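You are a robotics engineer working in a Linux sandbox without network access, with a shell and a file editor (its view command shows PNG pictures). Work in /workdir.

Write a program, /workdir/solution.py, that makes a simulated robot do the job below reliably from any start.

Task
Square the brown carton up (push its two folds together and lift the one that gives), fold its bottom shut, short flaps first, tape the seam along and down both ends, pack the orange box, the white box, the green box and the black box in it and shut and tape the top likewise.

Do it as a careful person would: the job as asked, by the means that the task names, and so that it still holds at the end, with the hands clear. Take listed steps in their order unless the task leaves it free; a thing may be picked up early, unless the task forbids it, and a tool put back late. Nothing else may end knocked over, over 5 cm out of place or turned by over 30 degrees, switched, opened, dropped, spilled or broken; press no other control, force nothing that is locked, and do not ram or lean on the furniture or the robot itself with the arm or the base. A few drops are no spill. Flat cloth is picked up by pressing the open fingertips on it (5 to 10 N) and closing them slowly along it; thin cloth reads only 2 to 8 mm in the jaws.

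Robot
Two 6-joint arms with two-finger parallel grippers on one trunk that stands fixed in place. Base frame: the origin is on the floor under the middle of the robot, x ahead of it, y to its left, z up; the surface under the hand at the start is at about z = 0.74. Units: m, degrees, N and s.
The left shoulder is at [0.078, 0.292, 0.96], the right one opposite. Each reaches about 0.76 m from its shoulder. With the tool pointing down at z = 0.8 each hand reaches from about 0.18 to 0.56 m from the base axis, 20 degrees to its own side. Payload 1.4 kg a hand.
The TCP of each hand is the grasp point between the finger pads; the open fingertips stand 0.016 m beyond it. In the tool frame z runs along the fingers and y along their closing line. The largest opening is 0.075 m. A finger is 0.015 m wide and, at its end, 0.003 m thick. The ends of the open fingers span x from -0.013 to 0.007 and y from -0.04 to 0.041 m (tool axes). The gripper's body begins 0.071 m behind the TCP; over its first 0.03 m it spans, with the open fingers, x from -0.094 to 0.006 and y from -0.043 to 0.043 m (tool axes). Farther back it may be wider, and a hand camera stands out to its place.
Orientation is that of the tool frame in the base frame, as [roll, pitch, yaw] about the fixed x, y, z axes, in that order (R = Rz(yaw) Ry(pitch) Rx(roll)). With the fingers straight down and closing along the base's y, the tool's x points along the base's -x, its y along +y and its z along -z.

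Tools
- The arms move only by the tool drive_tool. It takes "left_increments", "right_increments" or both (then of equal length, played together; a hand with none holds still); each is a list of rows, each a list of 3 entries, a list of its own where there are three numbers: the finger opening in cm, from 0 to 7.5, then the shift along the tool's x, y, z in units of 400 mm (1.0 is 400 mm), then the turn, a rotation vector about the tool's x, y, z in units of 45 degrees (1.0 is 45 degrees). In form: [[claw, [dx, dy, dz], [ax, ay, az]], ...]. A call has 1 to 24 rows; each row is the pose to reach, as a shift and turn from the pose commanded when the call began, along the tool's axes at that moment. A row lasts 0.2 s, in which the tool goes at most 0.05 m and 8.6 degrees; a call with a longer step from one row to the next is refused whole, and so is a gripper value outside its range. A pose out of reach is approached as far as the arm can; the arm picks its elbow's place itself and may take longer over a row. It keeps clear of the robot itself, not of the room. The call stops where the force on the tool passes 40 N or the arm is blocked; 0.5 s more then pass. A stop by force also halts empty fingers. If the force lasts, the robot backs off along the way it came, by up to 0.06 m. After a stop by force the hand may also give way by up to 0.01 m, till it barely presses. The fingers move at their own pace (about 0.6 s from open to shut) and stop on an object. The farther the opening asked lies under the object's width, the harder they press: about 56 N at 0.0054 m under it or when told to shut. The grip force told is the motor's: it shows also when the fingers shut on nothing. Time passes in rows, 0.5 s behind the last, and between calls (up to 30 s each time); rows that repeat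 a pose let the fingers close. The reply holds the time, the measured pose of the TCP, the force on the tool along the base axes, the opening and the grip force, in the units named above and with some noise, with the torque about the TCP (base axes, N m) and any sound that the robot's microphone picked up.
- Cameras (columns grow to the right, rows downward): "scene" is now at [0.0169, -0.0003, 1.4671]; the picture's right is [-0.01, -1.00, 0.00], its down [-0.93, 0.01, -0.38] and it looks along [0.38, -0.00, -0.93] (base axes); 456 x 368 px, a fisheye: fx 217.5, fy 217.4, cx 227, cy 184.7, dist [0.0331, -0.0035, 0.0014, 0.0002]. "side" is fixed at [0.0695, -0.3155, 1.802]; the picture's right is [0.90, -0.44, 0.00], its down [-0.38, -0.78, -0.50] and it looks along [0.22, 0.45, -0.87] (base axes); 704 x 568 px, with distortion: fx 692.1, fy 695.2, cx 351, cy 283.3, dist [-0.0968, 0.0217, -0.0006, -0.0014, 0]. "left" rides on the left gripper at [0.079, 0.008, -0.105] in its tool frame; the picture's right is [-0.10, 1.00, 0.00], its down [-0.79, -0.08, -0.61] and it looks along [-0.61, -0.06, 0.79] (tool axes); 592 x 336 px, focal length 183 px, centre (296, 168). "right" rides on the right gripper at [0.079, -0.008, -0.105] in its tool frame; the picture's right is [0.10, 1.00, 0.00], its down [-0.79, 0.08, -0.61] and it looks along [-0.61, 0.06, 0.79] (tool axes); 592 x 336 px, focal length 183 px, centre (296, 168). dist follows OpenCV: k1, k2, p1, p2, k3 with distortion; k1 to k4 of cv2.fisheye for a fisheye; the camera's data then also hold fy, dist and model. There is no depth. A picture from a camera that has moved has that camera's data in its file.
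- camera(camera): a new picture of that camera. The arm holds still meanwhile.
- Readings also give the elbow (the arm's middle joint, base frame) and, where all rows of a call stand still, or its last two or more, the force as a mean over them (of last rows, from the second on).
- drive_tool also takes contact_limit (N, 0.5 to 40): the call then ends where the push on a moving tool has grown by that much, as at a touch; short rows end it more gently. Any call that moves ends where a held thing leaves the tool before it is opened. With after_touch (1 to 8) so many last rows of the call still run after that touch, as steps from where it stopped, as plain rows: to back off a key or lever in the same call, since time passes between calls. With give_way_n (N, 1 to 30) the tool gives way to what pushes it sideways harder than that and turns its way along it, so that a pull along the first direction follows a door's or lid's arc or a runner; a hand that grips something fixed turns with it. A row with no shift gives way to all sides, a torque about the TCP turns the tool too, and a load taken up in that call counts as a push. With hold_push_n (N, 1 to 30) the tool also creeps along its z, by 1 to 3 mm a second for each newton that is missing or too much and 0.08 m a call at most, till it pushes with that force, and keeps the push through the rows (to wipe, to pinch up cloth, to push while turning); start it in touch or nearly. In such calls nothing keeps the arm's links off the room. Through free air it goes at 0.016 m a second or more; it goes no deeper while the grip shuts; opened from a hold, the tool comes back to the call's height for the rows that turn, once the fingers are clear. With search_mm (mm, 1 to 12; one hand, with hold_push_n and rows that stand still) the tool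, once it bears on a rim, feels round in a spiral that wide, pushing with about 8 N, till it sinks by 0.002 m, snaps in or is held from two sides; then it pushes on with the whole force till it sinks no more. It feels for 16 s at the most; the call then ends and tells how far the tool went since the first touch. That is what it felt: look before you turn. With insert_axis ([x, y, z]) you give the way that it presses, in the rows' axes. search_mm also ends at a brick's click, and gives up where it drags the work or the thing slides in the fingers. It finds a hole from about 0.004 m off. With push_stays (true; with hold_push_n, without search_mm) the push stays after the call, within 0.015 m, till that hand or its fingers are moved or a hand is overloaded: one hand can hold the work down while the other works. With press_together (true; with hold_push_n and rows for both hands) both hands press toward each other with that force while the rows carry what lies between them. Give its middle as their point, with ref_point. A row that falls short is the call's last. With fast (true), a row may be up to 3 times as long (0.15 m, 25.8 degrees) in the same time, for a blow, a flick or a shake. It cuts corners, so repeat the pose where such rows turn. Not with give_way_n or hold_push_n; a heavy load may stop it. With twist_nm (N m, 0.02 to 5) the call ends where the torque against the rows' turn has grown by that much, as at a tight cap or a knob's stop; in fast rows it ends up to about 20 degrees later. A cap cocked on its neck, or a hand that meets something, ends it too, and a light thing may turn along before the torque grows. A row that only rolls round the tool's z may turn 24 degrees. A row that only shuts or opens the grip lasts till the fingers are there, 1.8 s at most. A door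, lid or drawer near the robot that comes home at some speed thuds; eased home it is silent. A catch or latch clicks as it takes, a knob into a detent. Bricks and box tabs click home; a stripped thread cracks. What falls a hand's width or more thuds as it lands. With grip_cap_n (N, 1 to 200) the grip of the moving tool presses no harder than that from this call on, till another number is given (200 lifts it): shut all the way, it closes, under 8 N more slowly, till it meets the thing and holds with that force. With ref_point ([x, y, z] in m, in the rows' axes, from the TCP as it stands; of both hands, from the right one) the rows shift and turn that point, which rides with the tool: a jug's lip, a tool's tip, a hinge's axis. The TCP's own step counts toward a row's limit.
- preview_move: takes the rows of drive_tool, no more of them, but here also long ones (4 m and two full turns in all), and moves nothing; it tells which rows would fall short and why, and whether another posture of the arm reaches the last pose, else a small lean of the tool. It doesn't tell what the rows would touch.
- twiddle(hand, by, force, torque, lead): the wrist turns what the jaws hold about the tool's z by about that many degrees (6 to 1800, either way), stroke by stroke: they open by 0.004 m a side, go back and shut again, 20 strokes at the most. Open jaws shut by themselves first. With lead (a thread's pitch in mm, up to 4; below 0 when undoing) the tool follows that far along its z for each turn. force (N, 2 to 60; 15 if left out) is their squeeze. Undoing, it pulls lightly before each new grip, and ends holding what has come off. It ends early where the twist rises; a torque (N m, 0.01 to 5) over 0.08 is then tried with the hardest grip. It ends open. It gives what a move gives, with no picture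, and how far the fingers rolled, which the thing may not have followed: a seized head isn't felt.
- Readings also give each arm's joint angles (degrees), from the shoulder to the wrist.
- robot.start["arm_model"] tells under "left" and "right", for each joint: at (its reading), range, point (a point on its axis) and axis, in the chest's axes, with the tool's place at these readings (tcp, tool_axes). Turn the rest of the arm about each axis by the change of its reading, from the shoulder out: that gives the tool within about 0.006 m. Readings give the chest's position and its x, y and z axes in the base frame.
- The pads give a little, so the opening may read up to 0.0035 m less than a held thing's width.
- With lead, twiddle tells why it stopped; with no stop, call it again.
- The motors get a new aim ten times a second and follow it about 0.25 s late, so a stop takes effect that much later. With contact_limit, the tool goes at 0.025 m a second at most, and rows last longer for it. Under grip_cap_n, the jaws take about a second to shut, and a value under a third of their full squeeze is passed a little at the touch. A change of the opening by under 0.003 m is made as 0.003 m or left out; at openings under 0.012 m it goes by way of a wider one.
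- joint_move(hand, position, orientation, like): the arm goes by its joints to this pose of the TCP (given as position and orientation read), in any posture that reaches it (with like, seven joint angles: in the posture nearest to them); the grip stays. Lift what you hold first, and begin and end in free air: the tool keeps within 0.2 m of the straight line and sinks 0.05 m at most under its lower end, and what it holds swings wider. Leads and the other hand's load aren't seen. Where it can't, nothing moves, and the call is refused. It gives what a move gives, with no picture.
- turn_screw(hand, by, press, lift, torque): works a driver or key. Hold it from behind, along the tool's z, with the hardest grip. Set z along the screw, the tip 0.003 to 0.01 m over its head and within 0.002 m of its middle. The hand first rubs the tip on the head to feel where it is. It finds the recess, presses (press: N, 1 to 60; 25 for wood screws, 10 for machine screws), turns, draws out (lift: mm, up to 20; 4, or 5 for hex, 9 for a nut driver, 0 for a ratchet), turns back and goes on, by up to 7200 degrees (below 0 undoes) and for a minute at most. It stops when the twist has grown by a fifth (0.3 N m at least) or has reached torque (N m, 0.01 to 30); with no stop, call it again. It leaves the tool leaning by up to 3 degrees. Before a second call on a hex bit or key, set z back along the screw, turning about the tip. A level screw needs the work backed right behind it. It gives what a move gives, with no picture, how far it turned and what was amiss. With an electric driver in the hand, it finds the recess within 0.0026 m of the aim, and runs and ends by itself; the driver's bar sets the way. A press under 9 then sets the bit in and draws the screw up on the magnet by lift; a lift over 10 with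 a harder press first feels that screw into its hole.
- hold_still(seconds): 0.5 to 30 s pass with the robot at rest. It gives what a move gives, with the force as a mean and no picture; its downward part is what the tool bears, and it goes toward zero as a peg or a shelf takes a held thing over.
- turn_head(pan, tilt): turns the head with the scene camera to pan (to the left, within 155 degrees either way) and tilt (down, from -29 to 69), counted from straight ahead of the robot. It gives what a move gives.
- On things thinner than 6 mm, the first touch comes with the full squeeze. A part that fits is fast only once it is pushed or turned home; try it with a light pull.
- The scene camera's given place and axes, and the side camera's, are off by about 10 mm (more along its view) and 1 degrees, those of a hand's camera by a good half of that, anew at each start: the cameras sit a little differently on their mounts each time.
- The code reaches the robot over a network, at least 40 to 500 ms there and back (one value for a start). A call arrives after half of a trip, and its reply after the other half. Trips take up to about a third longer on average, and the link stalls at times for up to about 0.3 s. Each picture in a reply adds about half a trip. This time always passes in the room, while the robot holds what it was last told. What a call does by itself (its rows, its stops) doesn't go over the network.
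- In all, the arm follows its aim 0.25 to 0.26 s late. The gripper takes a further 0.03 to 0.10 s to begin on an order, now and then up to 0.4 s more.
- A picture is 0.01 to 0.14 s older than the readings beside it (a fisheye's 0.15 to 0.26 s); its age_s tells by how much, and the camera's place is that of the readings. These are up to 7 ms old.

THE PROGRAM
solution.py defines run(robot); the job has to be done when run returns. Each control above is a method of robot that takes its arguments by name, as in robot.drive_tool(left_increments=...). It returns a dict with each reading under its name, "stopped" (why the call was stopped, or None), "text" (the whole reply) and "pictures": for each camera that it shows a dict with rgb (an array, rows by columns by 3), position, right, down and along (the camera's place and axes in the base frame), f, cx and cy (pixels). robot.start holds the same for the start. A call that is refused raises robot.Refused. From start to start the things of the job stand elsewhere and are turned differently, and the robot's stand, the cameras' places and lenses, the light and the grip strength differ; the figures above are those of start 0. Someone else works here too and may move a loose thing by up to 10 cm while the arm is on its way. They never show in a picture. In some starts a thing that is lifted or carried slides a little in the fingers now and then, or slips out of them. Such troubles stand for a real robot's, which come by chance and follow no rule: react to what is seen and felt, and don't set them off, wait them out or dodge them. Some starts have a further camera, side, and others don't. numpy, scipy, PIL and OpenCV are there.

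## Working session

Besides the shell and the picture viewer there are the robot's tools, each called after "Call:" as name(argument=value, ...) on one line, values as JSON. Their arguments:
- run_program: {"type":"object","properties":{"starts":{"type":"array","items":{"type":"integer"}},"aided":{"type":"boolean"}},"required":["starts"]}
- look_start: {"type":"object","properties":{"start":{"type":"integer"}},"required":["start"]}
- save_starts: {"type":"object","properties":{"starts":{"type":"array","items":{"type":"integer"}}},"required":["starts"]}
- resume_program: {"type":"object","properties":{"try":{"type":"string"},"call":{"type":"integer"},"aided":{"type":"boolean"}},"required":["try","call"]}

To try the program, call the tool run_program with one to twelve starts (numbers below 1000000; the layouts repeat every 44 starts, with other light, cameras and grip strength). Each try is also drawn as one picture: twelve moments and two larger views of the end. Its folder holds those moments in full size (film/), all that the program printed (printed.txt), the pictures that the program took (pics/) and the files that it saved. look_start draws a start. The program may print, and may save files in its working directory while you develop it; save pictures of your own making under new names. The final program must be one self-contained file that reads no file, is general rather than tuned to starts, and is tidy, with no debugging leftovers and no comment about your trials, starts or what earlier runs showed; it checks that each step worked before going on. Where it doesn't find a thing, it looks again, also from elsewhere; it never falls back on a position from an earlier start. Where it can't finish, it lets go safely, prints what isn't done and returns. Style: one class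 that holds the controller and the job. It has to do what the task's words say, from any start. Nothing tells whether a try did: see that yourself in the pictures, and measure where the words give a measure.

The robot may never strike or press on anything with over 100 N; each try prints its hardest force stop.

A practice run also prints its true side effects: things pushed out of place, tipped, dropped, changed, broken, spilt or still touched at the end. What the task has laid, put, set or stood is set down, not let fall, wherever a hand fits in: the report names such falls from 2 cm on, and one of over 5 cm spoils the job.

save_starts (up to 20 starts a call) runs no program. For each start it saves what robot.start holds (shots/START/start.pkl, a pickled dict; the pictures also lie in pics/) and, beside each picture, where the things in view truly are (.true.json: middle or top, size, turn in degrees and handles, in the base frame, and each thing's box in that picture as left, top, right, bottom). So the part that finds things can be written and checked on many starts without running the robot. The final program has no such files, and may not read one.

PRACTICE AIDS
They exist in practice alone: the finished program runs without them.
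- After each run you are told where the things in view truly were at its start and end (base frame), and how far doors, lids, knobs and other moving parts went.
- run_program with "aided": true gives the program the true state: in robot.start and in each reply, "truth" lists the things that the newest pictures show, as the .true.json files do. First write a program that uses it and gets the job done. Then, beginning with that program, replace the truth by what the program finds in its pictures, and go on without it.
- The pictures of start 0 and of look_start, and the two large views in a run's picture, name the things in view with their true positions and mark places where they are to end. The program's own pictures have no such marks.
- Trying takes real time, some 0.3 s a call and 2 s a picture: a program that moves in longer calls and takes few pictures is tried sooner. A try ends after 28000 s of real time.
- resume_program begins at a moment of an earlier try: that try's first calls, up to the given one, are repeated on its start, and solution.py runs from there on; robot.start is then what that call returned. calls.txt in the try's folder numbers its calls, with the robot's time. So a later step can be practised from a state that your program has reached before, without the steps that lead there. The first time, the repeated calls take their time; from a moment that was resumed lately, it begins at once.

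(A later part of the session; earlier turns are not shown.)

```bash
cd /workdir && cat src/d_makeup.py
```

```text
    # ---- Squaring the carton up and standing it on end ----

    def at_fold(self, hand, flat, inset, height, force=(0, 0), lean=25, along=0, roll=0):
        """The aim for shut fingers at their side of the flat carton; the force is given inward and upward."""
        frame, side = rot(Z, flat[2]), SIDE[hand]
        point = vec(*flat[:2], self.floor[hand] + height) + frame @ (along, side * (HALF_FLAT - inset), 0)
        return self.poke(hand, point, facing(hand, lean, 0, flat[2], roll),
                         frame @ (0, -side * force[0], force[1]), tip_on)

    def sole(self, hand):
        """The height of the lowest corner of the shut fingers."""
        position, axes = self.pose(hand)
        return position[2] - tip_on(0 * Z, axes)[0][2]

    def flank(self, flat, heights, **style):
        """Sets the shut fingers down beside the folds, feels for the table and takes them to some heights over it."""
        def beside(gap, height=None):
            return {hand: self.at_fold(hand, flat, -gap, height or heights[hand], **style) for hand in HANDS}
        self.floor = dict.fromkeys(HANDS, TABLE)
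        self.swing(**beside(0.018, 0.1))
        self.move(**beside(0.018, 0.04), hold=1)
        self.confirm_carton()
        self.settle(**beside(0.018, 0.016), tries=1)
        self.move(**beside(0.018, -0.008), step=0.004, hold=2)
        touched = {hand: self.sole(hand) + 0.001 for hand in HANDS}
        self.floor = dict(touched)
        for gap in (0.018, 0.013, 0.009, 0.006):
            self.move(**beside(gap), hold=1)
            errors = {hand: touched[hand] + heights[hand] - self.sole(hand) for hand in HANDS}
            self.floor = {hand: self.floor[hand] + 0.7 * errors[hand] for hand in HANDS}

    def shift_flat(self, flat, goal):
        """Slides the flat carton to another (x, y, yaw) between the fingertips."""
        nearest = flat[0] - HALF_FLAT * abs(np.sin(np.radians(flat[2])))
        style = dict(lean=15, along=0.085 if nearest < 0.29 else 0)

        def stage(place, inset, force, height=0.002):
            return {hand: self.at_fold(hand, place, inset, height, (force, 0), **style) for hand in HANDS}
        self.flank(flat, dict.fromkeys(HANDS, 0.002), **style)
        self.follow([stage(flat, 0, 2), stage(flat, 0, 7)], step=0.004, hold=1)
        self.follow([stage(place, 0, 7) for place in np.linspace(flat, goal, 7)[1:]], step=0.012, hold=1)
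        self.follow([stage(goal, 0, 0), stage(goal, -0.012, 0, 0.004)], step=0.006)
        self.follow([stage(goal, -0.02, 0, 0.1)])

    def open_flat(self, flat):
        """Pushes the folds together and leads the right one up, over and back to square."""
        def left(force, lean=25):
            return self.at_fold(LEFT, flat, -0.003, 0.002, (force, -0.15 * force), lean)

        def right(angle, force):
            cos, sin = np.cos(np.radians(angle)), np.sin(np.radians(angle))
            out = np.interp(angle, (30, 90, 145), (WIDTH, 0.118, 0.108))
            if angle < 90:
                return self.at_fold(RIGHT, flat, WIDTH * (1 - cos), 0.002 + WIDTH * (sin - 1) + out,
                                    (force, force * WIDTH * sin / (LENGTH + WIDTH * cos)))
            return self.at_fold(RIGHT, flat, WIDTH - 0.002 - out * cos, 0.002 + out * sin, (force * sin, force * cos))

        def lifted(force, height=0.035):
            return self.at_fold(RIGHT, flat, -0.002, height, (force, force * (height - 0.005) / 0.32))

        self.flank(flat, {LEFT: 0.002, RIGHT: 0.005})
        self.move([left(1), left(8)], [lifted(1, 0.005), lifted(8, 0.005)], step=0.006, hold=1)
        with contextlib.suppress(Stopped):
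            for forces in ((8, 12), (16, 20), (23, 27)):
                self.move([left(force) for force in forces], [lifted(force) for force in forces], step=0.008, hold=2)
        arc = ((17, 12, 25), (22, 8, 25), (35, 6, 28), (45, 4, 31), (60, 3, 35))
        self.follow([{LEFT: left(force, lean), RIGHT: right(angle, force)} for angle, force, lean in arc], step=0.01, hold=1)
        if np.linalg.norm(self.tip(LEFT) - self.tip(RIGHT)) > 0.305:
            self.move(left(4), [right(angle, 4) for angle in (40, 20, 3)], step=0.01)
            raise Failure('the carton did not open')
        self.move([left(3, 40)], [right(angle, 3) for angle in (75, 90, 100, 110)], step=0.01, hold=1)
        self.move([self.at_fold(LEFT, flat, -0.05, 0.05, lean=40), self.at_fold(LEFT, flat, -0.09, 0.2)], step=0.03)
        for angle in (120, 128, 133, 137, 141):
            self.move(right=right(angle, 3), step=0.008, hold=2)
            if angle > 130 and np.linalg.norm(self.force(RIGHT)) > 12:
                break
        self.wait(20)
        self.move(right=[self.at_fold(RIGHT, flat, WIDTH - 0.002 - 0.097 * np.cos(angle), 0.002 + 0.097 * np.sin(angle))
                         for angle in np.radians(range(135, 69, -13))], step=0.01)
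        self.move(right=self.at_fold(RIGHT, flat, 0.06, 0.2))

    def square_up(self):
        """Brings the flat carton to the middle, clear of the gun, and opens it into a tube."""
        for _ in range(3):
            flat = self.find_flat()
            goal = vec(np.clip(flat[0], 0.35, 0.43), self.spot[1] - 0.05, 0)
            if np.all(np.abs(flat - goal) < (0.02, 0.025, 8)):
                self.open_flat(flat)
                self.park(*HANDS)
                self.find_tube()
                self.flat = None
                return
            self.shift_flat(flat, goal)
            self.park(*HANDS)
        raise Failure('the flat carton could not be brought to the middle')

    def find_tube(self):
        return self.seek_carton('opened carton', [functools.partial(lying, fold=90)], (*self.spot[:2], 0), 0.14, 36)

    def find_carton(self, stance, *states):
        """The (centre, axes) of the carton standing on_flaps or upright, with its upper flaps in one of some states."""
        shapes = [functools.partial(stance, upper=flaps) for flaps in states]
        x, y, yaw = self.seek_carton('standing carton', shapes, self.spot, 0.14, 36)
        return vec(x, y, TABLE + HINGES[0] + (FLAP if stance is on_flaps else CARD / 4)), rot(Z, yaw)

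    def place_carton(self, stance, *states):
        """The same, after bringing the carton to its spot if it stands too far off that."""
        for _ in range(3):
            carton = self.find_carton(stance, *states)
            if np.all(np.abs(vec(*carton[0][:2], bearing(carton[1][:, 0])) - self.spot) < (0.03, 0.025, 8)):
                return carton
            height = carton[0][2] - TABLE + 0.025
            start = self.pinch(carton, 0, height)
            self.follow([self.at_walls(place, 0, height + rise, force=5) for place, rise in
                         ((start, 0.012), *((place, 0.012) for place in np.linspace(start, self.spot, 5)[1:]), (self.spot, -0.002))],
                        step=0.008, hold=1)
            self.unpinch(0, height)
        raise Failure('the carton could not be brought to its spot')

    def flap_hold(self, yaw, tilt):
        """The left hand's axes on the far-left long flap of a carton whose seam has some yaw."""
        return facing(LEFT, 20, tilt, yaw + 90, -90)

    def stand_up(self):
        """Lifts the lying tube by its upper bottom flap, so that it hangs bottom up, and stands it on its spot."""
        (x, y, yaw), spot = self.find_tube(), self.spot
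        frame = rot(Z, yaw)
        grasp = vec(x, y, TABLE + 0.006 + WIDTH) + frame @ (0.025 - HINGES[0] - FLAP, 0.01, 0)
        axes = self.flap_hold(yaw - 90, 50)
        before = grasp - 0.03 * axes[:, 2]
        self.swing(left=(before + 0.07 * Z, axes, OPEN))
        self.move((before, axes), step=0.02, hold=1)
        self.confirm_carton()
        self.move((grasp, axes), step=0.02, hold=1)
        rise = frame @ (0.01, 0, 0.034)
        self.move([(grasp + rise * share, axes, OPEN * (1 - share)) for share in np.arange(1, 7) / 6], hold=3)
        if self.opening(LEFT) < 0.002:
            raise Failure('the flap was missed')
        end = vec(*spot[:2], 0) + rot(Z, spot[2]) @ (0.012, WIDTH / 2 + 0.003, 0)
        start = (grasp + rise) * (1, 1, 0)
        self.move([(start + (end - start) * share + height * Z, self.flap_hold(yaw - 90 + (spot[2] + 90 - yaw) * turn, tilt))
                   for share, turn, height, tilt in ((0, 0, 0.965, 45), (0.15, 0, 1.0, 30), (0.45, 0.2, 1.005, 12),
                                                     (0.85, 0.7, 0.99, -3), (1, 1, 0.975, -9))], step=0.02, hold=1)
        self.move((end + 0.954 * Z, self.flap_hold(spot[2], -9)), step=0.004, hold=2)
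        self.grip(LEFT, 4)
        self.move(self.shifted(LEFT, -0.07 * self.aim[LEFT][1][:, 2]))
        self.park(LEFT)
        self.find_carton(on_flaps, ALL_UP)

    def at_walls(self, place, x, z, gap=0, force=0):
        """The aims for both hands' shut fingers on the long walls of a carton at some (x, y, yaw)."""
        frame = rot(Z, place[2])
        return {hand: self.poke(hand, vec(*place[:2], TABLE) + frame @ (x, side * (WIDTH / 2 + 0.008 + gap), z),
                                facing(hand, 42, 15, place[2] + 20 * side), frame @ (0, -side * force, 0.06 * force))
                for hand, side in SIDE.items()}

    def pinch(self, carton, x, z):
        """Takes the standing carton between the fingertips, some way along it and over the table; tells its place."""
        place = vec(*carton[0][:2], bearing(carton[1][:, 0]))
        self.swing(**self.at_walls(place, x, 0.2, 0.04))
        self.move(**self.at_walls(place, x, z, 0.025), hold=1)
        self.confirm_carton()
        self.settle(**self.at_walls(place, x, z, 0.008))
        self.follow([self.at_walls(place, x, z, force=force) for force in (1, 5)], step=0.004, hold=1)
        return place

    def unpinch(self, x, z):
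        self.follow([self.at_walls(self.spot, x, z + rise, gap, force) for rise, gap, force in
                     ((-0.003, 0, 1), (0, 0.012, 0), (0.02, 0.04, 0))], step=0.008)
        self.follow([self.at_walls(self.spot, x, 0.22, 0.05)])
        self.park(*HANDS)

    def turn_over(self):
        """Pinches the long walls off centre, lifts till the carton swings round, and rolls it onto its bottom."""
        back, above, half = 0.045, 0.078, LENGTH / 2 + CARD
        radius = np.hypot(half + back, above)
        start = self.pinch(self.find_carton(on_flaps, SHUT), -back, 2 * HINGES[0] + CARD / 2 + FLAP - above)
        for x, z in ((-back + 0.01, 0.12), (-back + 0.02, 0.15), (-back + 0.02, radius + 0.015)):
            self.follow([self.at_walls(start, x, z, force=5)], step=0.01, hold=1)
        self.follow([self.at_walls(self.spot, -half - 0.015, radius + 0.015, force=5)], step=0.015, hold=2)
        for part in np.split(np.linspace(-5, 90 - bearing((half + back, above)), 9), 3):
            self.follow([self.at_walls(self.spot, radius * np.sin(angle) - half, radius * np.cos(angle) - 0.005, force=5)
                         for angle in np.radians(part)], step=0.008, hold=1)
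        self.unpinch(back, above)
        self.find_carton(upright, ALL_UP)

    # ---- Flaps ----

    def at_flap(self, hand, carton, wall, angle, axes, force=0, out=0.05, off=0.003, along=0, across=0):
        """The aim for a fingertip that presses on the outside of an upper flap, folded in by an angle."""
        centre, frame = carton
        normal = frame @ rot(Z, 90 * wall) @ -Y
        hinge = centre + normal * ((WIDTH, LENGTH)[wall % 2] + CARD) / 2 + HINGES[wall] * Z
        fold = rot(np.cross(Z, normal), -angle)
        point = hinge + fold @ (out * Z + off * normal) + along * frame[:, wall % 2]
        return self.poke(hand, point, axes, across * frame[:, 1] - force * fold @ normal)

    def at_far_flap(self, carton, angle, force=0, **where):
        axes = facing(RIGHT, np.interp(angle, (100, 135, 165), (25, 12, -3)), 12, bearing(carton[1][:, 1]))
        return self.at_flap(RIGHT, carton, 1, angle, axes, force, along=-0.02, **where)

    def at_long_flap(self, hand, carton, angle, force=0, out=0.048, off=0.004, **where):
        wall, skew = (2, 10) if hand == LEFT else (0, 0)
        axes = facing(hand, np.interp(angle, (10, 90), (65, 42)), 15, bearing(carton[1][:, 0]) + skew)
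        return self.at_flap(hand, carton, wall, angle, axes, force, out, off, 0.008, **where)

    def push_short_flaps(self, stage, seconds):
        """Folds both short flaps at once through stage(angle, force), and holds them at the end."""
        self.swing(**stage(0, out=0.11, off=0.035))
        self.move(**stage(0, off=0.02), hold=1)
        self.confirm_carton()
        self.settle(**stage(0, off=0.009))
        self.follow([stage(angle, np.interp(angle, (0, 25, 120, 165), (0, 2.5, 2.5, 4))) for angle in range(0, 166, 15)],
                    step=0.007, hold=1)
        self.wait(seconds)

    def true_up(self):
        """Pushes the standing tube's sharp corners together till it is square; tells where it then stands."""
        def stage(gap, z=0.03):
            return {hand: self.poke(hand, centre + frame @ (-side * (LENGTH / 2 + CARD + gap), side * across, z),
                                    facing(hand, 32, 12, bearing(frame[:, 1]), -35 * (hand == LEFT)), 0.5 * side * frame[:, 0],
                                    functools.partial(tip_on, normal=-side * frame[:, 0])) for hand, side in SIDE.items()}
        for _ in range(3):
            centre, frame = self.place_carton(on_flaps, ALL_UP, SHORT_IN)
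            if abs(self.skew) < 4:
                return centre, frame
            across = 0.05 * np.sign(self.skew)
            self.swing(**stage(0.035, 0.15))
            self.move(**stage(0.025), hold=1)
            self.confirm_carton()
            self.settle(**stage(0.016))
            self.move(**stage(0), step=0.003, hold=1)
            self.follow([stage(0.025), stage(0.035, 0.15)], step=0.02)
            self.park(*HANDS)
        raise Failure('the carton stays out of square')

    def fold_short_flaps(self):
        """Folds both short bottom flaps in, and far enough down that they stay level."""
        carton = self.true_up()

        def stage(angle, force=0, **where):
            axes = facing(LEFT, np.interp(angle, (100, 135, 165), (28, 15, 0)), 15, bearing(carton[1][:, 1]), -35)
            return {LEFT: self.at_flap(LEFT, carton, 3, angle, axes, force, along=-0.008, **where),
                    RIGHT: self.at_far_flap(carton, angle, force, **where)}
        self.push_short_flaps(stage, 3)
        self.follow([stage(angle) for angle in range(150, 59, -15)], step=0.012)
        self.move(**stage(60, out=0.07, off=0.09))
        self.park(*HANDS)

    def reach_long_flaps(self, carton, *hands):
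        def stage(**where):
            return {hand: self.at_long_flap(hand, carton, 0, **where) for hand in hands}
        self.swing(**stage(out=0.13, off=0.05))
        self.move(**stage(off=0.035), hold=1)
        if hands == HANDS:
            self.confirm_carton()
        self.settle(**stage(off=0.018), tolerance=0.002)

    def push_long_flap(self, hand, carton, steadying):
        """Folds a long flap flat; steadying(across) aims the other hand, which takes up the sideways push."""
        for group in (((-10, 0), (0, 1), (10, 4), (20, 6)), ((30, 6), (45, 5)), ((60, 5), (75, 5), (90, 5))):
            self.follow([{hand: self.at_long_flap(hand, carton, angle, force, 0.05),
                          OTHER[hand]: steadying(force * np.cos(np.radians(angle)))} for angle, force in group],
                        step=0.006, hold=1)
            if np.linalg.norm(self.pose(hand)[0] - self.at_long_flap(hand, carton, group[-1][0], 0, 0.05)[0]) > 0.02:
                raise Failure('a long flap did not fold')

    def fold_long_flaps(self, carton, steadying, retreat):
        """Folds the right long flap while the left hand steadies the carton, holds it down, and folds the left one."""
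        def holding(rise, across=0):
            return self.at_long_flap(RIGHT, carton, 90, 12, 0.05, 0.004 + rise, across=across)
        self.push_long_flap(RIGHT, carton, steadying)
        rise = self.bear_down(RIGHT, holding, 14)
        self.move(retreat, step=0.012)
        self.reach_long_flaps(carton, LEFT)
        self.push_long_flap(LEFT, carton, functools.partial(holding, rise))
        self.wait(8)
        self.follow([{hand: self.at_long_flap(hand, carton, angle) for hand in HANDS} for angle in (90, 75, 60, 45, 30)],
                    step=0.01)
        self.move(**{hand: self.at_long_flap(hand, carton, 30, out=0.09, off=0.05) for hand in HANDS})
        self.park(*HANDS)

    def fold_bottom(self):
        self.fold_short_flaps()
        carton = self.place_carton(on_flaps, SHORT_IN)
        self.reach_long_flaps(carton, *HANDS)
        self.fold_long_flaps(carton, lambda across: self.at_long_flap(LEFT, carton, 3.5 * across - 8, across, 0.038),
                             self.at_long_flap(LEFT, carton, 0, off=0.035))

    def fold_top(self):
        """The boxes stop the near short flap from taking a set, so the left hand holds it down for the first long flap."""
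        carton = self.place_carton(upright, ALL_UP, (0, 95, 0, 60))

        def near(angle, force=0, **where):
            axes = facing(LEFT, 0, np.interp(angle, (30, 90), (45, 32)), bearing(carton[1][:, 0]) - 12)
            return self.at_flap(LEFT, carton, 3, min(angle, 95), axes, force, along=0.022, **where)

        def holding(rise, across=0):
            return near(95, 10, off=0.003 + rise, across=-across)
        self.push_short_flaps(lambda *push, **where: {LEFT: near(*push, **where),
                                                      RIGHT: self.at_far_flap(carton, *push, **where)}, 4)
        self.move(right=[self.at_far_flap(carton, angle) for angle in range(150, 59, -15)], step=0.012)
        self.move(right=self.at_far_flap(carton, 60, out=0.07, off=0.09))
        rise = self.bear_down(LEFT, holding, 16)
        self.reach_long_flaps(carton, RIGHT)
        self.fold_long_flaps(carton, functools.partial(holding, rise),
                             [near(95), near(90, off=0.03), near(90, out=0.02, off=0.11)])
```

```bash
cd /workdir && cat src/e_tape.py
```

```text
    # ---- The tape gun ----

    GUN_HOLDS = {LEFT: (vec(-0.05, -0.017, -0.002), rot(Y, -27) @ DOWN), RIGHT: (vec(-0.092, -0.017, 0.002), np.eye(3))}
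    GUN_ASIDE = vec(-25, -30, 110, 0, 60, 15)

    def with_gun(self, hand, point, frame, at=ROLLER):
        """The pose of a hand whose gun has some axes, and one of its points at a place."""
        grasp, axes = self.GUN_HOLDS[hand]
        return point + frame @ (grasp - at), frame @ axes

    def in_tool(self, hand, point):
        """A point of the gun in the frame of the hand that holds it."""
        grasp, axes = self.GUN_HOLDS[hand]
        return (point - grasp) @ axes

    def gun_pose(self, hand):
        position, axes = self.pose(hand)
        return placed(self.in_tool(hand, 0 * Z), position, axes), axes @ self.GUN_HOLDS[hand][1].T

    def bear_gun(self, hand):
        self.burden = {other: (GUN_WEIGHT * Z, self.in_tool(hand, GUN_MIDDLE)) if other == hand else None
                       for other in HANDS}

    def find_gun(self):
        def find(view):
            place, score = locate(view, gun_lying, 'red', (0.44, 0.3, 0), 0.25, 50)
            return place if score > 0.45 else None
        self.gun_place = self.seek('tape gun', find)

    def at_lying_gun(self):
        return self.with_gun(LEFT, vec(*self.gun_place[:2], TABLE + GUN[2] / 2), rot(Z, self.gun_place[2]), 0 * Z)

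    def holds_gun(self, hand):
        return self.claw[hand] == 0 and abs(self.opening(hand) - 0.022) < 0.005

    def take_gun(self):
        """Picks the gun up with the left hand, after a last look at it from close by."""
        self.find_gun()
        position, axes = self.at_lying_gun()
        self.swing(left=(position + 0.15 * Z + 0.02 * axes[:, 0] * (-1, -1, 0), axes, 6), hold=2)
        view = self.look(LEFT)
        self.gun_place, [(points, matched)] = fit_outline(lambda x: (gun_lying(*x), [view]), self.gun_place,
                                                          (0.01, 0.01, 4), 'red', (14, 6, 3))
        if matched < 0.6 * points:
            raise Failure('the tape gun is not where it was')
        position, axes = self.at_lying_gun()
        self.move((position - 0.05 * axes[:, 2], axes))
        self.settle((position, axes))
        self.grip(LEFT, 0)
        if not self.holds_gun(LEFT):
            raise Failure('the tape gun was missed')
        self.bear_gun(LEFT)
        self.move([(position + height * Z, axes) for height in (0.01, 0.05, 0.2)], step=0.025)

    def put_gun_back(self):
        position, axes = self.at_lying_gun()
        self.swing(left=(position + 0.16 * Z, axes))
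        self.move((position + 0.04 * Z, axes))
        self.settle((position + 0.018 * Z, axes), tries=2)
        self.move((position - 0.003 * Z, axes), step=0.004, hold=1)
        self.bear_gun(None)
        self.move((position, axes), hold=2)
        self.grip(LEFT, 6)
        self.move([(position - 0.05 * axes[:, 2], axes), (position - 0.05 * axes[:, 2] + 0.1 * Z, axes)])

    def hand_over(self, giver, taker):
        """Passes the gun from one hand to the other in the air, by its handle."""
        point, frame = vec(0.38, 0.03, 1.15), rot(Z, -12) @ rot(Y, 40) @ np.c_[X, -Z, Y]
        poses = {hand: self.with_gun(hand, point, frame, vec(-0.07, -0.017, 0)) for hand in HANDS}
        back = {hand: (position - 0.075 * axes[:, 2], axes, OPEN) for hand, (position, axes) in poses.items()}
        self.swing(**{giver: poses[giver], taker: (back[taker][0] - 0.04 * back[taker][1][:, 2], *back[taker][1:])})
        self.settle(**{giver: poses[giver], taker: back[taker]}, tries=2)
        self.settle(**{taker: self.with_gun(taker, *self.gun_pose(giver), 0 * Z)})
        self.grip(taker, 0)
        if not self.holds_gun(taker):
            raise Failure('the tape gun could not be handed over')
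        self.bear_gun(taker)
        self.move(**{giver: (*poses[giver], 0), taker: poses[taker]}, hold=1)
        self.grip(giver, OPEN)
        self.move(**{giver: back[giver]})
        self.move(**{giver: self.shifted(giver, 0.08 * SIDE[giver] * Y)})

    def at_seam(self, carton, point, lean, force=0 * Z):
        """The right hand's aim for the roller at a point of the carton's frame, with the gun leaning ahead."""
        centre, frame = carton
        pose = self.with_gun(RIGHT, centre + frame @ point, frame @ rot(Y, lean) @ np.c_[-Z, -X, Y])
        return self.pushing(RIGHT, pose, frame @ force, self.in_tool(RIGHT, ROLLER))

    def roller(self, carton):
        """Where the roller is in the carton's frame."""
        return (placed(ROLLER, *self.gun_pose(RIGHT)) - carton[0]) @ carton[1]

    def on_lid(self, carton, x, y, height, force=0, lean=41):
        """The aim for the left hand's shut fingers, their sloping backs lying across the seam and pressing down."""
        centre, frame = carton
        point = centre + frame @ (x, y, HINGES[0] + CARD / 2 + height)
        axes = facing(LEFT, lean, 6, bearing(frame[:, 0]), 90)
        return (*self.pushing(LEFT, tip_on(point, axes), -force * Z), 0)

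    def hold_flaps(self, carton):
        """Presses both long flaps down on the far half of the seam."""
        self.swing(left=self.on_lid(carton, 0.055, -0.024, 0.1))
        self.settle(self.on_lid(carton, 0.055, -0.024, 0.05), tries=2)
        self.confirm_carton()
        self.move([self.on_lid(carton, 0.055, y, height, force) for y, height, force in
                   ((-0.024, 0.036, 2), (-0.022, 0.02, 7), (-0.019, 0.008, 10), (-0.018, 0, 12))], step=0.008, hold=1)

    def brace(self, carton):
        """Takes the left hand off the seam and presses on the carton beside it."""
        self.move([self.on_lid(carton, 0.055, -0.018, 0), self.on_lid(carton, 0.055, -0.01, 0.03),
                   self.on_lid(carton, 0.03, 0.045, 0.03, lean=43)], step=0.015)
        self.settle(self.on_lid(carton, 0.01, 0.045, 0.012, lean=43), tries=2)
        self.move([self.on_lid(carton, 0.01, 0.045, 0, force, 43) for force in (0, 12)], step=0.006, hold=1)

    def draw(self, carton, x, z, ahead=0, down=0):
        """Aims the roller at a point of the seam's plane with some force; tells the (x, z) that it has got to."""
        self.steer -= 0.6 * self.roller(carton)[1]
        lean = np.interp(x, (-0.04, 0.08), (15, 42))
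        self.move(right=self.at_seam(carton, vec(x, self.steer, z), lean, vec(ahead, 0, -down)), step=0.008, hold=1)
        x, y, z = self.roller(carton)
        if abs(y) > 0.025:
            raise Failure('the roller left the seam')
        return x, z

    def start_tape(self, carton):
        """Sticks the tape on the near end and draws it up, round the edge and a third of the way along."""
        end, top = ROLLER_WAY
        self.move(right=[self.at_seam(carton, point, 15) for point in (vec(-0.15, -0.05, 0.06), vec(-0.135, 0, -0.015))])
        self.settle(right=self.at_seam(carton, vec(-end - 0.012, 0, 0), 15))
        self.steer = 0
        self.draw(carton, -end, 0, 2)
        for height in np.arange(0, 0.04, 0.009):
            self.draw(carton, -end, height, 5)
        for height in np.arange(0.04, top + 0.02, 0.004):
            x, z = self.draw(carton, -end, height, 3.3 + 100 * max(height - top, 0))
            if x > 0.016 - end:
                break
        else:
            raise Failure('the roller is caught at the near end')
        self.steer = 0
        for x in (x - 0.004, *np.arange(x + 0.01, -0.025, 0.015)):
            self.draw(carton, x, top, down=7)

    def finish_tape(self, carton):
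        """Draws the tape on to the far edge and down that end."""
        end, top = ROLLER_WAY
        lid = np.median([self.draw(carton, x, top, down=7)[1] for x in np.linspace(self.roller(carton)[0], 0.08, 7)[1:]])
        for x in np.arange(0.085, end + 0.02, 0.005):
            x, z = self.draw(carton, x, top, down=6)
            if z < lid - 0.005 and x > end - 0.01:
                break
        else:
            raise Failure('the roller is caught at the far end')
        self.draw(carton, end + 0.002, lid - 0.022)
        self.draw(carton, end, lid - 0.022, -2.5, 0.5)
        for height in np.linspace(lid - 0.022, 0.008, 4):
            self.heard = ''
            self.draw(carton, end, height, -5, 0.5)

    def cut_tape(self, carton):
        """Rocks the gun back till its blade parts the tape, and takes both hands away."""
        lean = 42
        while 'snap' not in self.heard and lean > 26:
            lean -= 4
            self.move(right=self.at_seam(carton, vec(ROLLER_WAY[0], self.steer, 0.008), lean, -4 * X), hold=1)
        self.move(right=[self.at_seam(carton, vec(x, 0, z), lean) for x, z, lean in (
            (0.135, 0.008, lean), (0.15, 0.03, 24), (0.16, 0.06, 15), (0.16, 0.09, 10), (0.14, 0.13, 10))], step=0.015)
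        self.move(self.shifted(LEFT, 0.08 * Z))

    def stand_aside(self):
        """Takes the left hand, and the right one with the gun, out of the head's view of the carton."""
        self.swing(self.true_pose(LEFT, self.PARKED), self.true_pose(RIGHT, self.GUN_ASIDE), hold=2)

    def return_gun(self):
        if self.holds_gun(RIGHT):
            self.stand_aside()
            self.hand_over(RIGHT, LEFT)
            self.park(RIGHT)
        self.put_gun_back()
        self.park(LEFT)

    def inspect_tape(self, stance):
        """Looks at the lid and at both ends for the tape."""
        centre, frame = carton = self.find_carton(stance, SHUT)
        yaw, end, top = bearing(frame[:, 0]), LENGTH / 2 + CARD, HINGES[0] + CARD / 2
        covers = [tape_cover(self.look('scene'), carton, [(x, top) for x in np.linspace(-0.085, 0.085, 18)])]
        poses = {LEFT: (centre + frame @ (-0.088, 0.086, 0.076), facing(LEFT, 30, 33, yaw, 34), OPEN),
                 RIGHT: (centre + frame @ (0.18, -0.09, 0.062), facing(RIGHT, 33, -10, yaw, -140), OPEN)}
        raised = {hand: (position + 0.05 * Z, *rest) for hand, (position, *rest) in poses.items()}
        self.swing(**raised)
        self.move(**poses, hold=2)
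        for hand in HANDS:
            covers.append(tape_cover(self.look(hand), carton, [(-SIDE[hand] * end, z) for z in np.linspace(0.036, 0.014, 8)]))
        self.move(**raised)
        self.park(*HANDS)
        if min(covers) < 0.85:
            raise Failure('the tape does not cover the seam and both ends')

    def tape_seam(self, stance):
        """Tapes the seam on top of the carton, along and down both ends."""
        self.place_carton(stance, CREASED, SHUT)
        self.take_gun()
        self.hand_over(LEFT, RIGHT)
        self.stand_aside()
        self.hold_flaps(self.find_carton(stance, CREASED, SHUT))
        carton = self.find_carton(stance, SHUT)
        self.swing(right=self.at_seam(carton, vec(-0.13, -0.1, 0.13), 15), hold=2)
        self.start_tape(carton)
        self.brace(carton)
        self.finish_tape(carton)
        self.cut_tape(carton)
        self.return_gun()
        self.inspect_tape(stance)
```

```bash
cd /workdir && cat src/f_boxes.py src/g_job.py src/z_end.py
```

```text
    # ---- The boxes. A box's place is its (x, y, yaw, underside). ----

    def find_row(self, view):
        """Places for the boxes side by side, on a bare stretch of the bench to the right of the mat."""
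        places = level_grid(0.36, -0.48, TABLE, 80, 0.005)
        bare = is_colour(cv2.blur(sample(view['rgb'], project(view, places)), (3, 3)), 'grey')
        free = (cv2.blur(bare.astype(np.float32), (79, 25)) > 0.99) & (np.abs(places[..., 0] - 0.36) < 0.07)
        if not free.any():
            raise Failure('there is no room for the boxes')
        x, y, _ = min(places[free], key=lambda place: 3 * abs(place[0] - 0.41) + abs(place[1] + 0.42))
        return [vec(x, y + 0.115 - 0.08 * i, 0, TABLE) for i in range(len(BOXES))]

    def find_box(self, colour, view, guess, reach, turn=90):
        """A box's place in a picture, within some reach of a guess, or None."""
        found, score = fit_box(view, colour, guess, reach, turn)
        if score < (0.62 if colour == 'white' else 0.48):
            return None
        on_flat = self.flat is not None and np.all(np.abs(((found - self.flat) * (1, 1, 0)) @ rot(Z, self.flat[2])) < FLAT / 2)
        return vec(*found[:2], guess[2] + wrap(found[2] - guess[2], 180), TABLE + on_flat * FLAT[2])

    def find_boxes(self, colours):
        """Finds boxes, by preference near where they were last."""
        def find(colour, view):
            places = [(self.boxes[colour], 0.14)] if colour in self.boxes else []
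            found = (self.find_box(colour, view, *place) for place in places + [(vec(0.48, -0.03, 0, TABLE), 0.32)])
            return next((place for place in found if place is not None), None)
        view = self.look('scene')
        for colour in colours:
            place = find(colour, view)
            self.boxes[colour] = self.seek(colour + ' box', functools.partial(find, colour)) if place is None else place

    def take_stock(self):
        """Finds the things on the bench, and chooses where the boxes are to wait and where the carton is to stand."""
        self.find_flat()
        self.find_gun()
        self.find_boxes(BOXES)
        view = self.look('scene')
        tote, score = locate(view, functools.partial(box_solids, size=TOTE), 'blue', (0.5, -0.32, 0), 0.15, 10)
        beyond = max(place[0] for place in self.boxes.values()) + 0.07
        self.fixtures = [((beyond + 0.5, 0, 0, TABLE), np.ones(3))] + [((*tote, TABLE), TOTE)] * int(score > 0.4)
        self.row = self.find_row(view)
        self.spot = vec(0.39, np.clip(self.gun_place[1] - 0.335, -0.05, 0.04), -26)

    def obstacles(self, without=None):
        things = [(place, BOX) for colour, place in self.boxes.items() if colour != without] + self.fixtures
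        return things + [((*self.gun_place, TABLE), GUN)] + [((*self.flat, TABLE), FLAT)] * (self.flat is not None)

    def at_box(self, box, tilt, lean=0, back=0, height=0.014):
        """The pose of a hand that holds a box across, with its fingertips some way back from the box's middle."""
        frame = rot(Z, box[2])
        return tip_at(vec(*box[:2], box[3] + height) - back * frame[:, 0], frame @ rot(Y, -tilt) @ rot(X, lean) @ DOWN)

    def plan_grasp(self, colour, hands):
        """The best (cost, hand, box, tilt, lean, back, height) for picking a box up, or None if no hand can."""
        plans, obstacles = [], self.obstacles(colour)
        for hand, end, lean, tilt, back in itertools.product(hands, (0, 180), (0, -8, 8), range(0, 53, 4), (0, 0.012, 0.024, 0.034)):
            box = self.boxes[colour] + (0, 0, end, 0)
            hold = tilt, lean, back - 0.0002 * tilt, 0.014 + 0.001 * max(tilt - 44, 0)
            pose = self.at_box(box, *hold)
            margin = min(self.margin(hand, (pose[0] + rise * Z, pose[1])) for rise in (0, 0.05))
            if margin > 1 and (gap := clearance(pose, 0.066, obstacles)) > 0.002:
                cost = (tilt / 50 + abs(lean) / 6 + 60 * back + (hand == LEFT) + max(1 - margin / 8, 0) * 3
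                        + max(0.008 - gap, 0) * 400)
                plans.append((cost, hand, box, *hold))
        return min(plans, key=lambda plan: plan[0], default=None)

    def plan_turn(self, colour):
        """The best (cost, hand, poses) for drawing a box's near end round till it points at a hand, or None."""
        x, y, yaw, base = self.boxes[colour]
        plans, obstacles = [], self.obstacles(colour)
        for hand in HANDS:
            heading = bearing(vec(x, y) - arm_base(hand)[:2])
            for askew in wrap(yaw - heading, 180) + vec(0, -180, 180):
                if not 12 < abs(askew) < 115:
                    continue
                frame, side = rot(Z, heading + askew), np.sign(askew)
                pivot = vec(x, y, base + BOX[2] - 0.01) + 0.021 * frame[:, 0]
                for tilt, roll in itertools.product(range(10, 58, 4), (0, 90 * side * SIDE[hand])):
                    axes = facing(hand, 0, tilt, heading, roll)
                    overhang = 0.01 * np.tan(np.radians(tilt + (14 if roll else 0)))

                    def finger(turn, gap):
                        out = BOX[1] / 2 + 0.006 + gap + overhang * abs(np.sin(np.radians(askew - turn)))
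                        return (*tip_on(pivot + rot(Z, -turn) @ frame @ (-0.047, -side * out, 0), axes), 0)
                    poses = [finger(0, 0.006)] + [finger(turn, 0) for turn in np.linspace(0, askew - 5 * side, 8)]
                    margin = min(self.margin(hand, (poses[0][0] + rise * Z, axes)) for rise in (0, 0.04))
                    margin = min(margin, *(self.margin(hand, pose) for pose in poses))
                    if margin > 0 and (gap := min(clearance(pose, 0, obstacles) for pose in poses)) > 0:
                        reach = np.hypot(x - arm_base(hand)[0], y - arm_base(hand)[1])
                        cost = tilt / 30 + abs(askew) / 60 + 20 * reach + max(1 - margin / 8, 0) * 2 + max(0.008 - gap, 0) * 400
                        plans.append((cost, hand, poses))
        return min(plans, key=lambda plan: plan[0], default=None)

    def above(self, hand, pose):
        """A pose high over another, from which the hand can swing clear of what lies on the bench."""
        return self.reaching(hand, lambda axes: (pose[0] + 0.12 * Z - 0.04 * pose[1][:, 2] * (1, 1, 0), axes), pose[1])

    def descend(self, hand, pose, gap):
        """Comes down from above to a pose, with a stop a gap short of it to get the position right."""
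        self.move(**{hand: (pose[0] + (gap + 0.025) * Z, pose[1])})
        self.settle(**{hand: (pose[0] + gap * Z, pose[1])}, tolerance=0.002, tries=2)
        self.move(**{hand: pose[:2]}, step=0.007, hold=1)

    def withdraw(self, hand):
        self.move(**{hand: [self.shifted(hand, 0.05 * Z), self.above(hand, self.aim[hand])]}, step=0.03)

    def turn_box(self, hand, poses):
        self.swing(**{hand: (*self.above(hand, poses[0]), 0)})
        self.descend(hand, poses[0], 0.018)
        self.move(**{hand: poses}, step=0.006, hold=1)
        self.withdraw(hand)

    def holds_box(self, hand):
        return abs(self.opening(hand) - BOX[1] + 0.001) < 0.006

    def pick_box(self, colour, hand, box, *hold):
        """Picks a box up, after a last look at it from close by; tells if the hand holds it."""
        self.swing(**{hand: (*self.above(hand, self.at_box(box, *hold)), 6.6)}, hold=2)
        seen = self.find_box(colour, self.look(hand), box, 0.03, 20)
        if seen is None or np.linalg.norm(seen[:2] - box[:2]) > 0.015 or abs(seen[2] - box[2]) > 18:
            return False
        self.descend(hand, self.at_box(seen, *hold), 0.027)
        self.grip(hand, 0)
        if not self.holds_box(hand):
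            self.grip(hand, OPEN)
            self.withdraw(hand)
            return False
        self.move(**{hand: self.shifted(hand, 0.07 * Z)}, step=0.025)
        return True

    def set_box_down(self, colour, hand, places, tilt, lean, back, height):
        """Carries the held box, low and on the near side of the bench, to the best of some places and sets it down."""
        def merit(place):
            pose = self.at_box(place, tilt, 0, back, height)
            return min(self.margin(hand, pose) / 20, clearance(pose, 0.062, self.obstacles(colour)) / 0.01)
        place = max(places, key=merit)
        position, axes = self.at_box(place, tilt, 0, back, height - 0.001)
        self.swing(**{hand: (vec(position[0], np.clip(position[1], -0.14, 0.14), position[2] + 0.075), axes)})
        self.move(**{hand: (position + 0.075 * Z, axes)})
        self.descend(hand, (position, axes), 0.012)
        self.grip(hand, 6.2, 3)
        self.withdraw(hand)
        self.boxes[colour] = place

    def recover_box(self, colour, hand):
        """Lets go after a carry that was cut short, and notes where the box has to be looked for."""
        if self.holds_box(hand):
            self.lower(hand, 0.2, 6, 0.005)
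        self.boxes[colour] = vec(*self.tip(hand)[:2], 0, TABLE)
        self.grip(hand, OPEN)
        self.withdraw(hand)

    def move_box(self, colour, hand, box, tilt, *hold):
        """Takes a box to the row, or to the top of the flat carton if it needs a better grasp; tells if it is in the row."""
        to_row = hand == RIGHT and tilt < 38
        if to_row:
            places = [slot for slot in self.row if all(np.linalg.norm(slot[:2] - other[:2]) > 0.06
                                                       for name, other in self.boxes.items() if name != colour)]
        else:
            frame, room = rot(Z, self.flat[2])[:2, :2], FLAT[:2] / 2 - 0.055
            relay = self.flat[:2] + frame @ np.clip(((0.38, -0.02) - self.flat[:2]) @ frame, -room, room)
            places = [vec(*relay, yaw, TABLE + FLAT[2]) for yaw in range(-40, 31, 10)]
        try:
            if self.pick_box(colour, hand, box, tilt, *hold):
                self.set_box_down(colour, hand, places or self.row, tilt, *hold)
                return to_row
        except Stopped:
            self.recover_box(colour, hand)
        return False

    def line_boxes_up(self):
        """Clears the boxes off the mat into a row on the right, within reach for packing."""
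        waiting = list(BOXES)
        for _ in range(24):
            self.find_boxes(waiting)
            relayed = [colour for colour in waiting if self.boxes[colour][3] > TABLE or self.boxes[colour][1] < -0.25]
            plans = {colour: plan for colour in relayed if (plan := self.plan_grasp(colour, [RIGHT]))}
            plans = plans or {colour: plan for colour in waiting if (plan := self.plan_grasp(colour, HANDS))}
            if plans:
                colour = min(plans, key=lambda colour: plans[colour][0])
                if self.move_box(colour, *plans[colour][1:]):
                    waiting.remove(colour)
            else:
                turns = [plan for plan in map(self.plan_turn, waiting) if plan]
                if not turns:
                    raise Failure(f'the {waiting[0]} box is out of reach')
                self.turn_box(*min(turns, key=lambda plan: plan[0])[1:])
            self.park(*HANDS)
            if not waiting:
                self.fixtures = self.fixtures[1:]
                return
        raise Failure('the boxes could not be lined up')

    # Where the boxes go in the carton: along it, the height under them, and how far they lean as they are let go.
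    BERTHS = ((-0.0625, 0.009, 18), (-0.001, 0.005, 0), (-0.064, 0.044, 20), (-0.001, 0.039, 0))

    def stow_box(self, carton, berth, hold):
        """Lowers the held box between the open flaps, across the carton, and lets it go where it touches down."""
        centre, frame = carton
        along, base, lean = berth
        place = centre * (1, 1, 0) + frame @ (along, -0.012, TABLE + base)
        position, axes = self.at_box(vec(*place[:2], bearing(frame[:, 1]), place[2]), *hold)
        edge, turn = place + BOX[1] / 2 * frame[:, 0], rot(frame[:, 1], lean)
        position, axes = edge + turn @ (position - edge), turn @ axes
        inward = 0.001 * lean * frame[:, 0]
        over = (position + inward) * (1, 1, 0) + (TABLE + 0.225) * Z
        self.move(right=self.shifted(RIGHT, (over[2] - self.aim[RIGHT][0][2]) * Z))
        self.swing(right=(over, axes))
        self.settle(right=(over, axes), tolerance=0.002, tries=2)
        self.confirm_carton()
        self.move(right=(position + inward + 0.06 * Z, axes), step=0.02)
        self.settle(right=(position + inward / 3 + 0.04 * Z, axes), tolerance=0.002, tries=2)
        self.move(right=(position + 0.014 * Z, axes), step=0.01)
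        self.lower(RIGHT, 0.021, 5)
        if not self.holds_box(RIGHT) or self.pose(RIGHT)[0][2] > position[2] + 0.014:
            raise Failure('a box did not go into its place')
        self.grip(RIGHT, 5.5, 3)
        self.move(right=[self.shifted(RIGHT, -0.04 * axes[:, 2]), (over - 0.03 * Z, axes)], step=0.015)

    def pack_box(self, colour, berth):
        carton, hold = self.place_carton(upright, ALL_UP), (10, 0, 0.015, 0.019)
        self.find_boxes([colour])
        x, y, yaw, base = self.boxes[colour]
        if not self.pick_box(colour, RIGHT, vec(x, y, wrap(yaw, 180), base), *hold):
            raise Failure(f'the {colour} box was missed')
        self.stow_box(carton, berth, hold)
        del self.boxes[colour]
        self.park(RIGHT)

    # ---- The job ----

    def let_go(self):
        """Sets down what the hands hold and takes them clear."""
        carrier = next((hand for hand in HANDS if self.burden[hand] and self.holds_gun(hand)), None)
        self.bear_gun(carrier)
        for hand in HANDS:
            if hand != carrier and self.claw[hand] == 0 and self.opening(hand) > 0.002:
                with contextlib.suppress(Stopped):
                    if carrier is None:
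                        self.lower(hand, 0.25, 5, 0.005)
                self.grip(hand, self.opening(hand) * 100 + 1.2)
        self.back_off(*HANDS)
        if carrier:
            self.return_gun()
        self.park(*HANDS)

    def attempt(self, step):
        """Carries out a step, again from its beginning if it fails; tells the last failure, or None."""
        for _ in range(3):
            try:
                return step()
            except (Failure, self.robot.Refused) as error:
                failure = error
                with contextlib.suppress(Failure, self.robot.Refused):
                    self.let_go()
        return failure

    def steps(self):
        return [('calibrating the arms', self.calibrate),
                ('finding the things', self.take_stock),
                ('clearing the boxes off the mat', self.line_boxes_up),
                ('squaring the carton up', self.square_up),
                ('standing it on end', self.stand_up),
                ('folding the bottom shut', self.fold_bottom),
                ('taping the bottom', functools.partial(self.tape_seam, on_flaps)),
                ('turning the carton over', self.turn_over),
                *((f'packing the {colour} box', functools.partial(self.pack_box, colour, berth))
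                  for colour, berth in zip(BOXES, self.BERTHS)),
                ('folding the top shut', self.fold_top),
                ('taping the top', functools.partial(self.tape_seam, upright))]

    def run(self):
        steps = self.steps()
        for i, (_, step) in enumerate(steps):
            if failure := self.attempt(step):
                print(f'Stopped, as {failure}. Not done: ' + ', '.join(name for name, _ in steps[i:]) + '.')
                return
        print('The carton is packed, and shut and taped at both ends.')


def run(robot):
    CartonPacker(robot).run()
```

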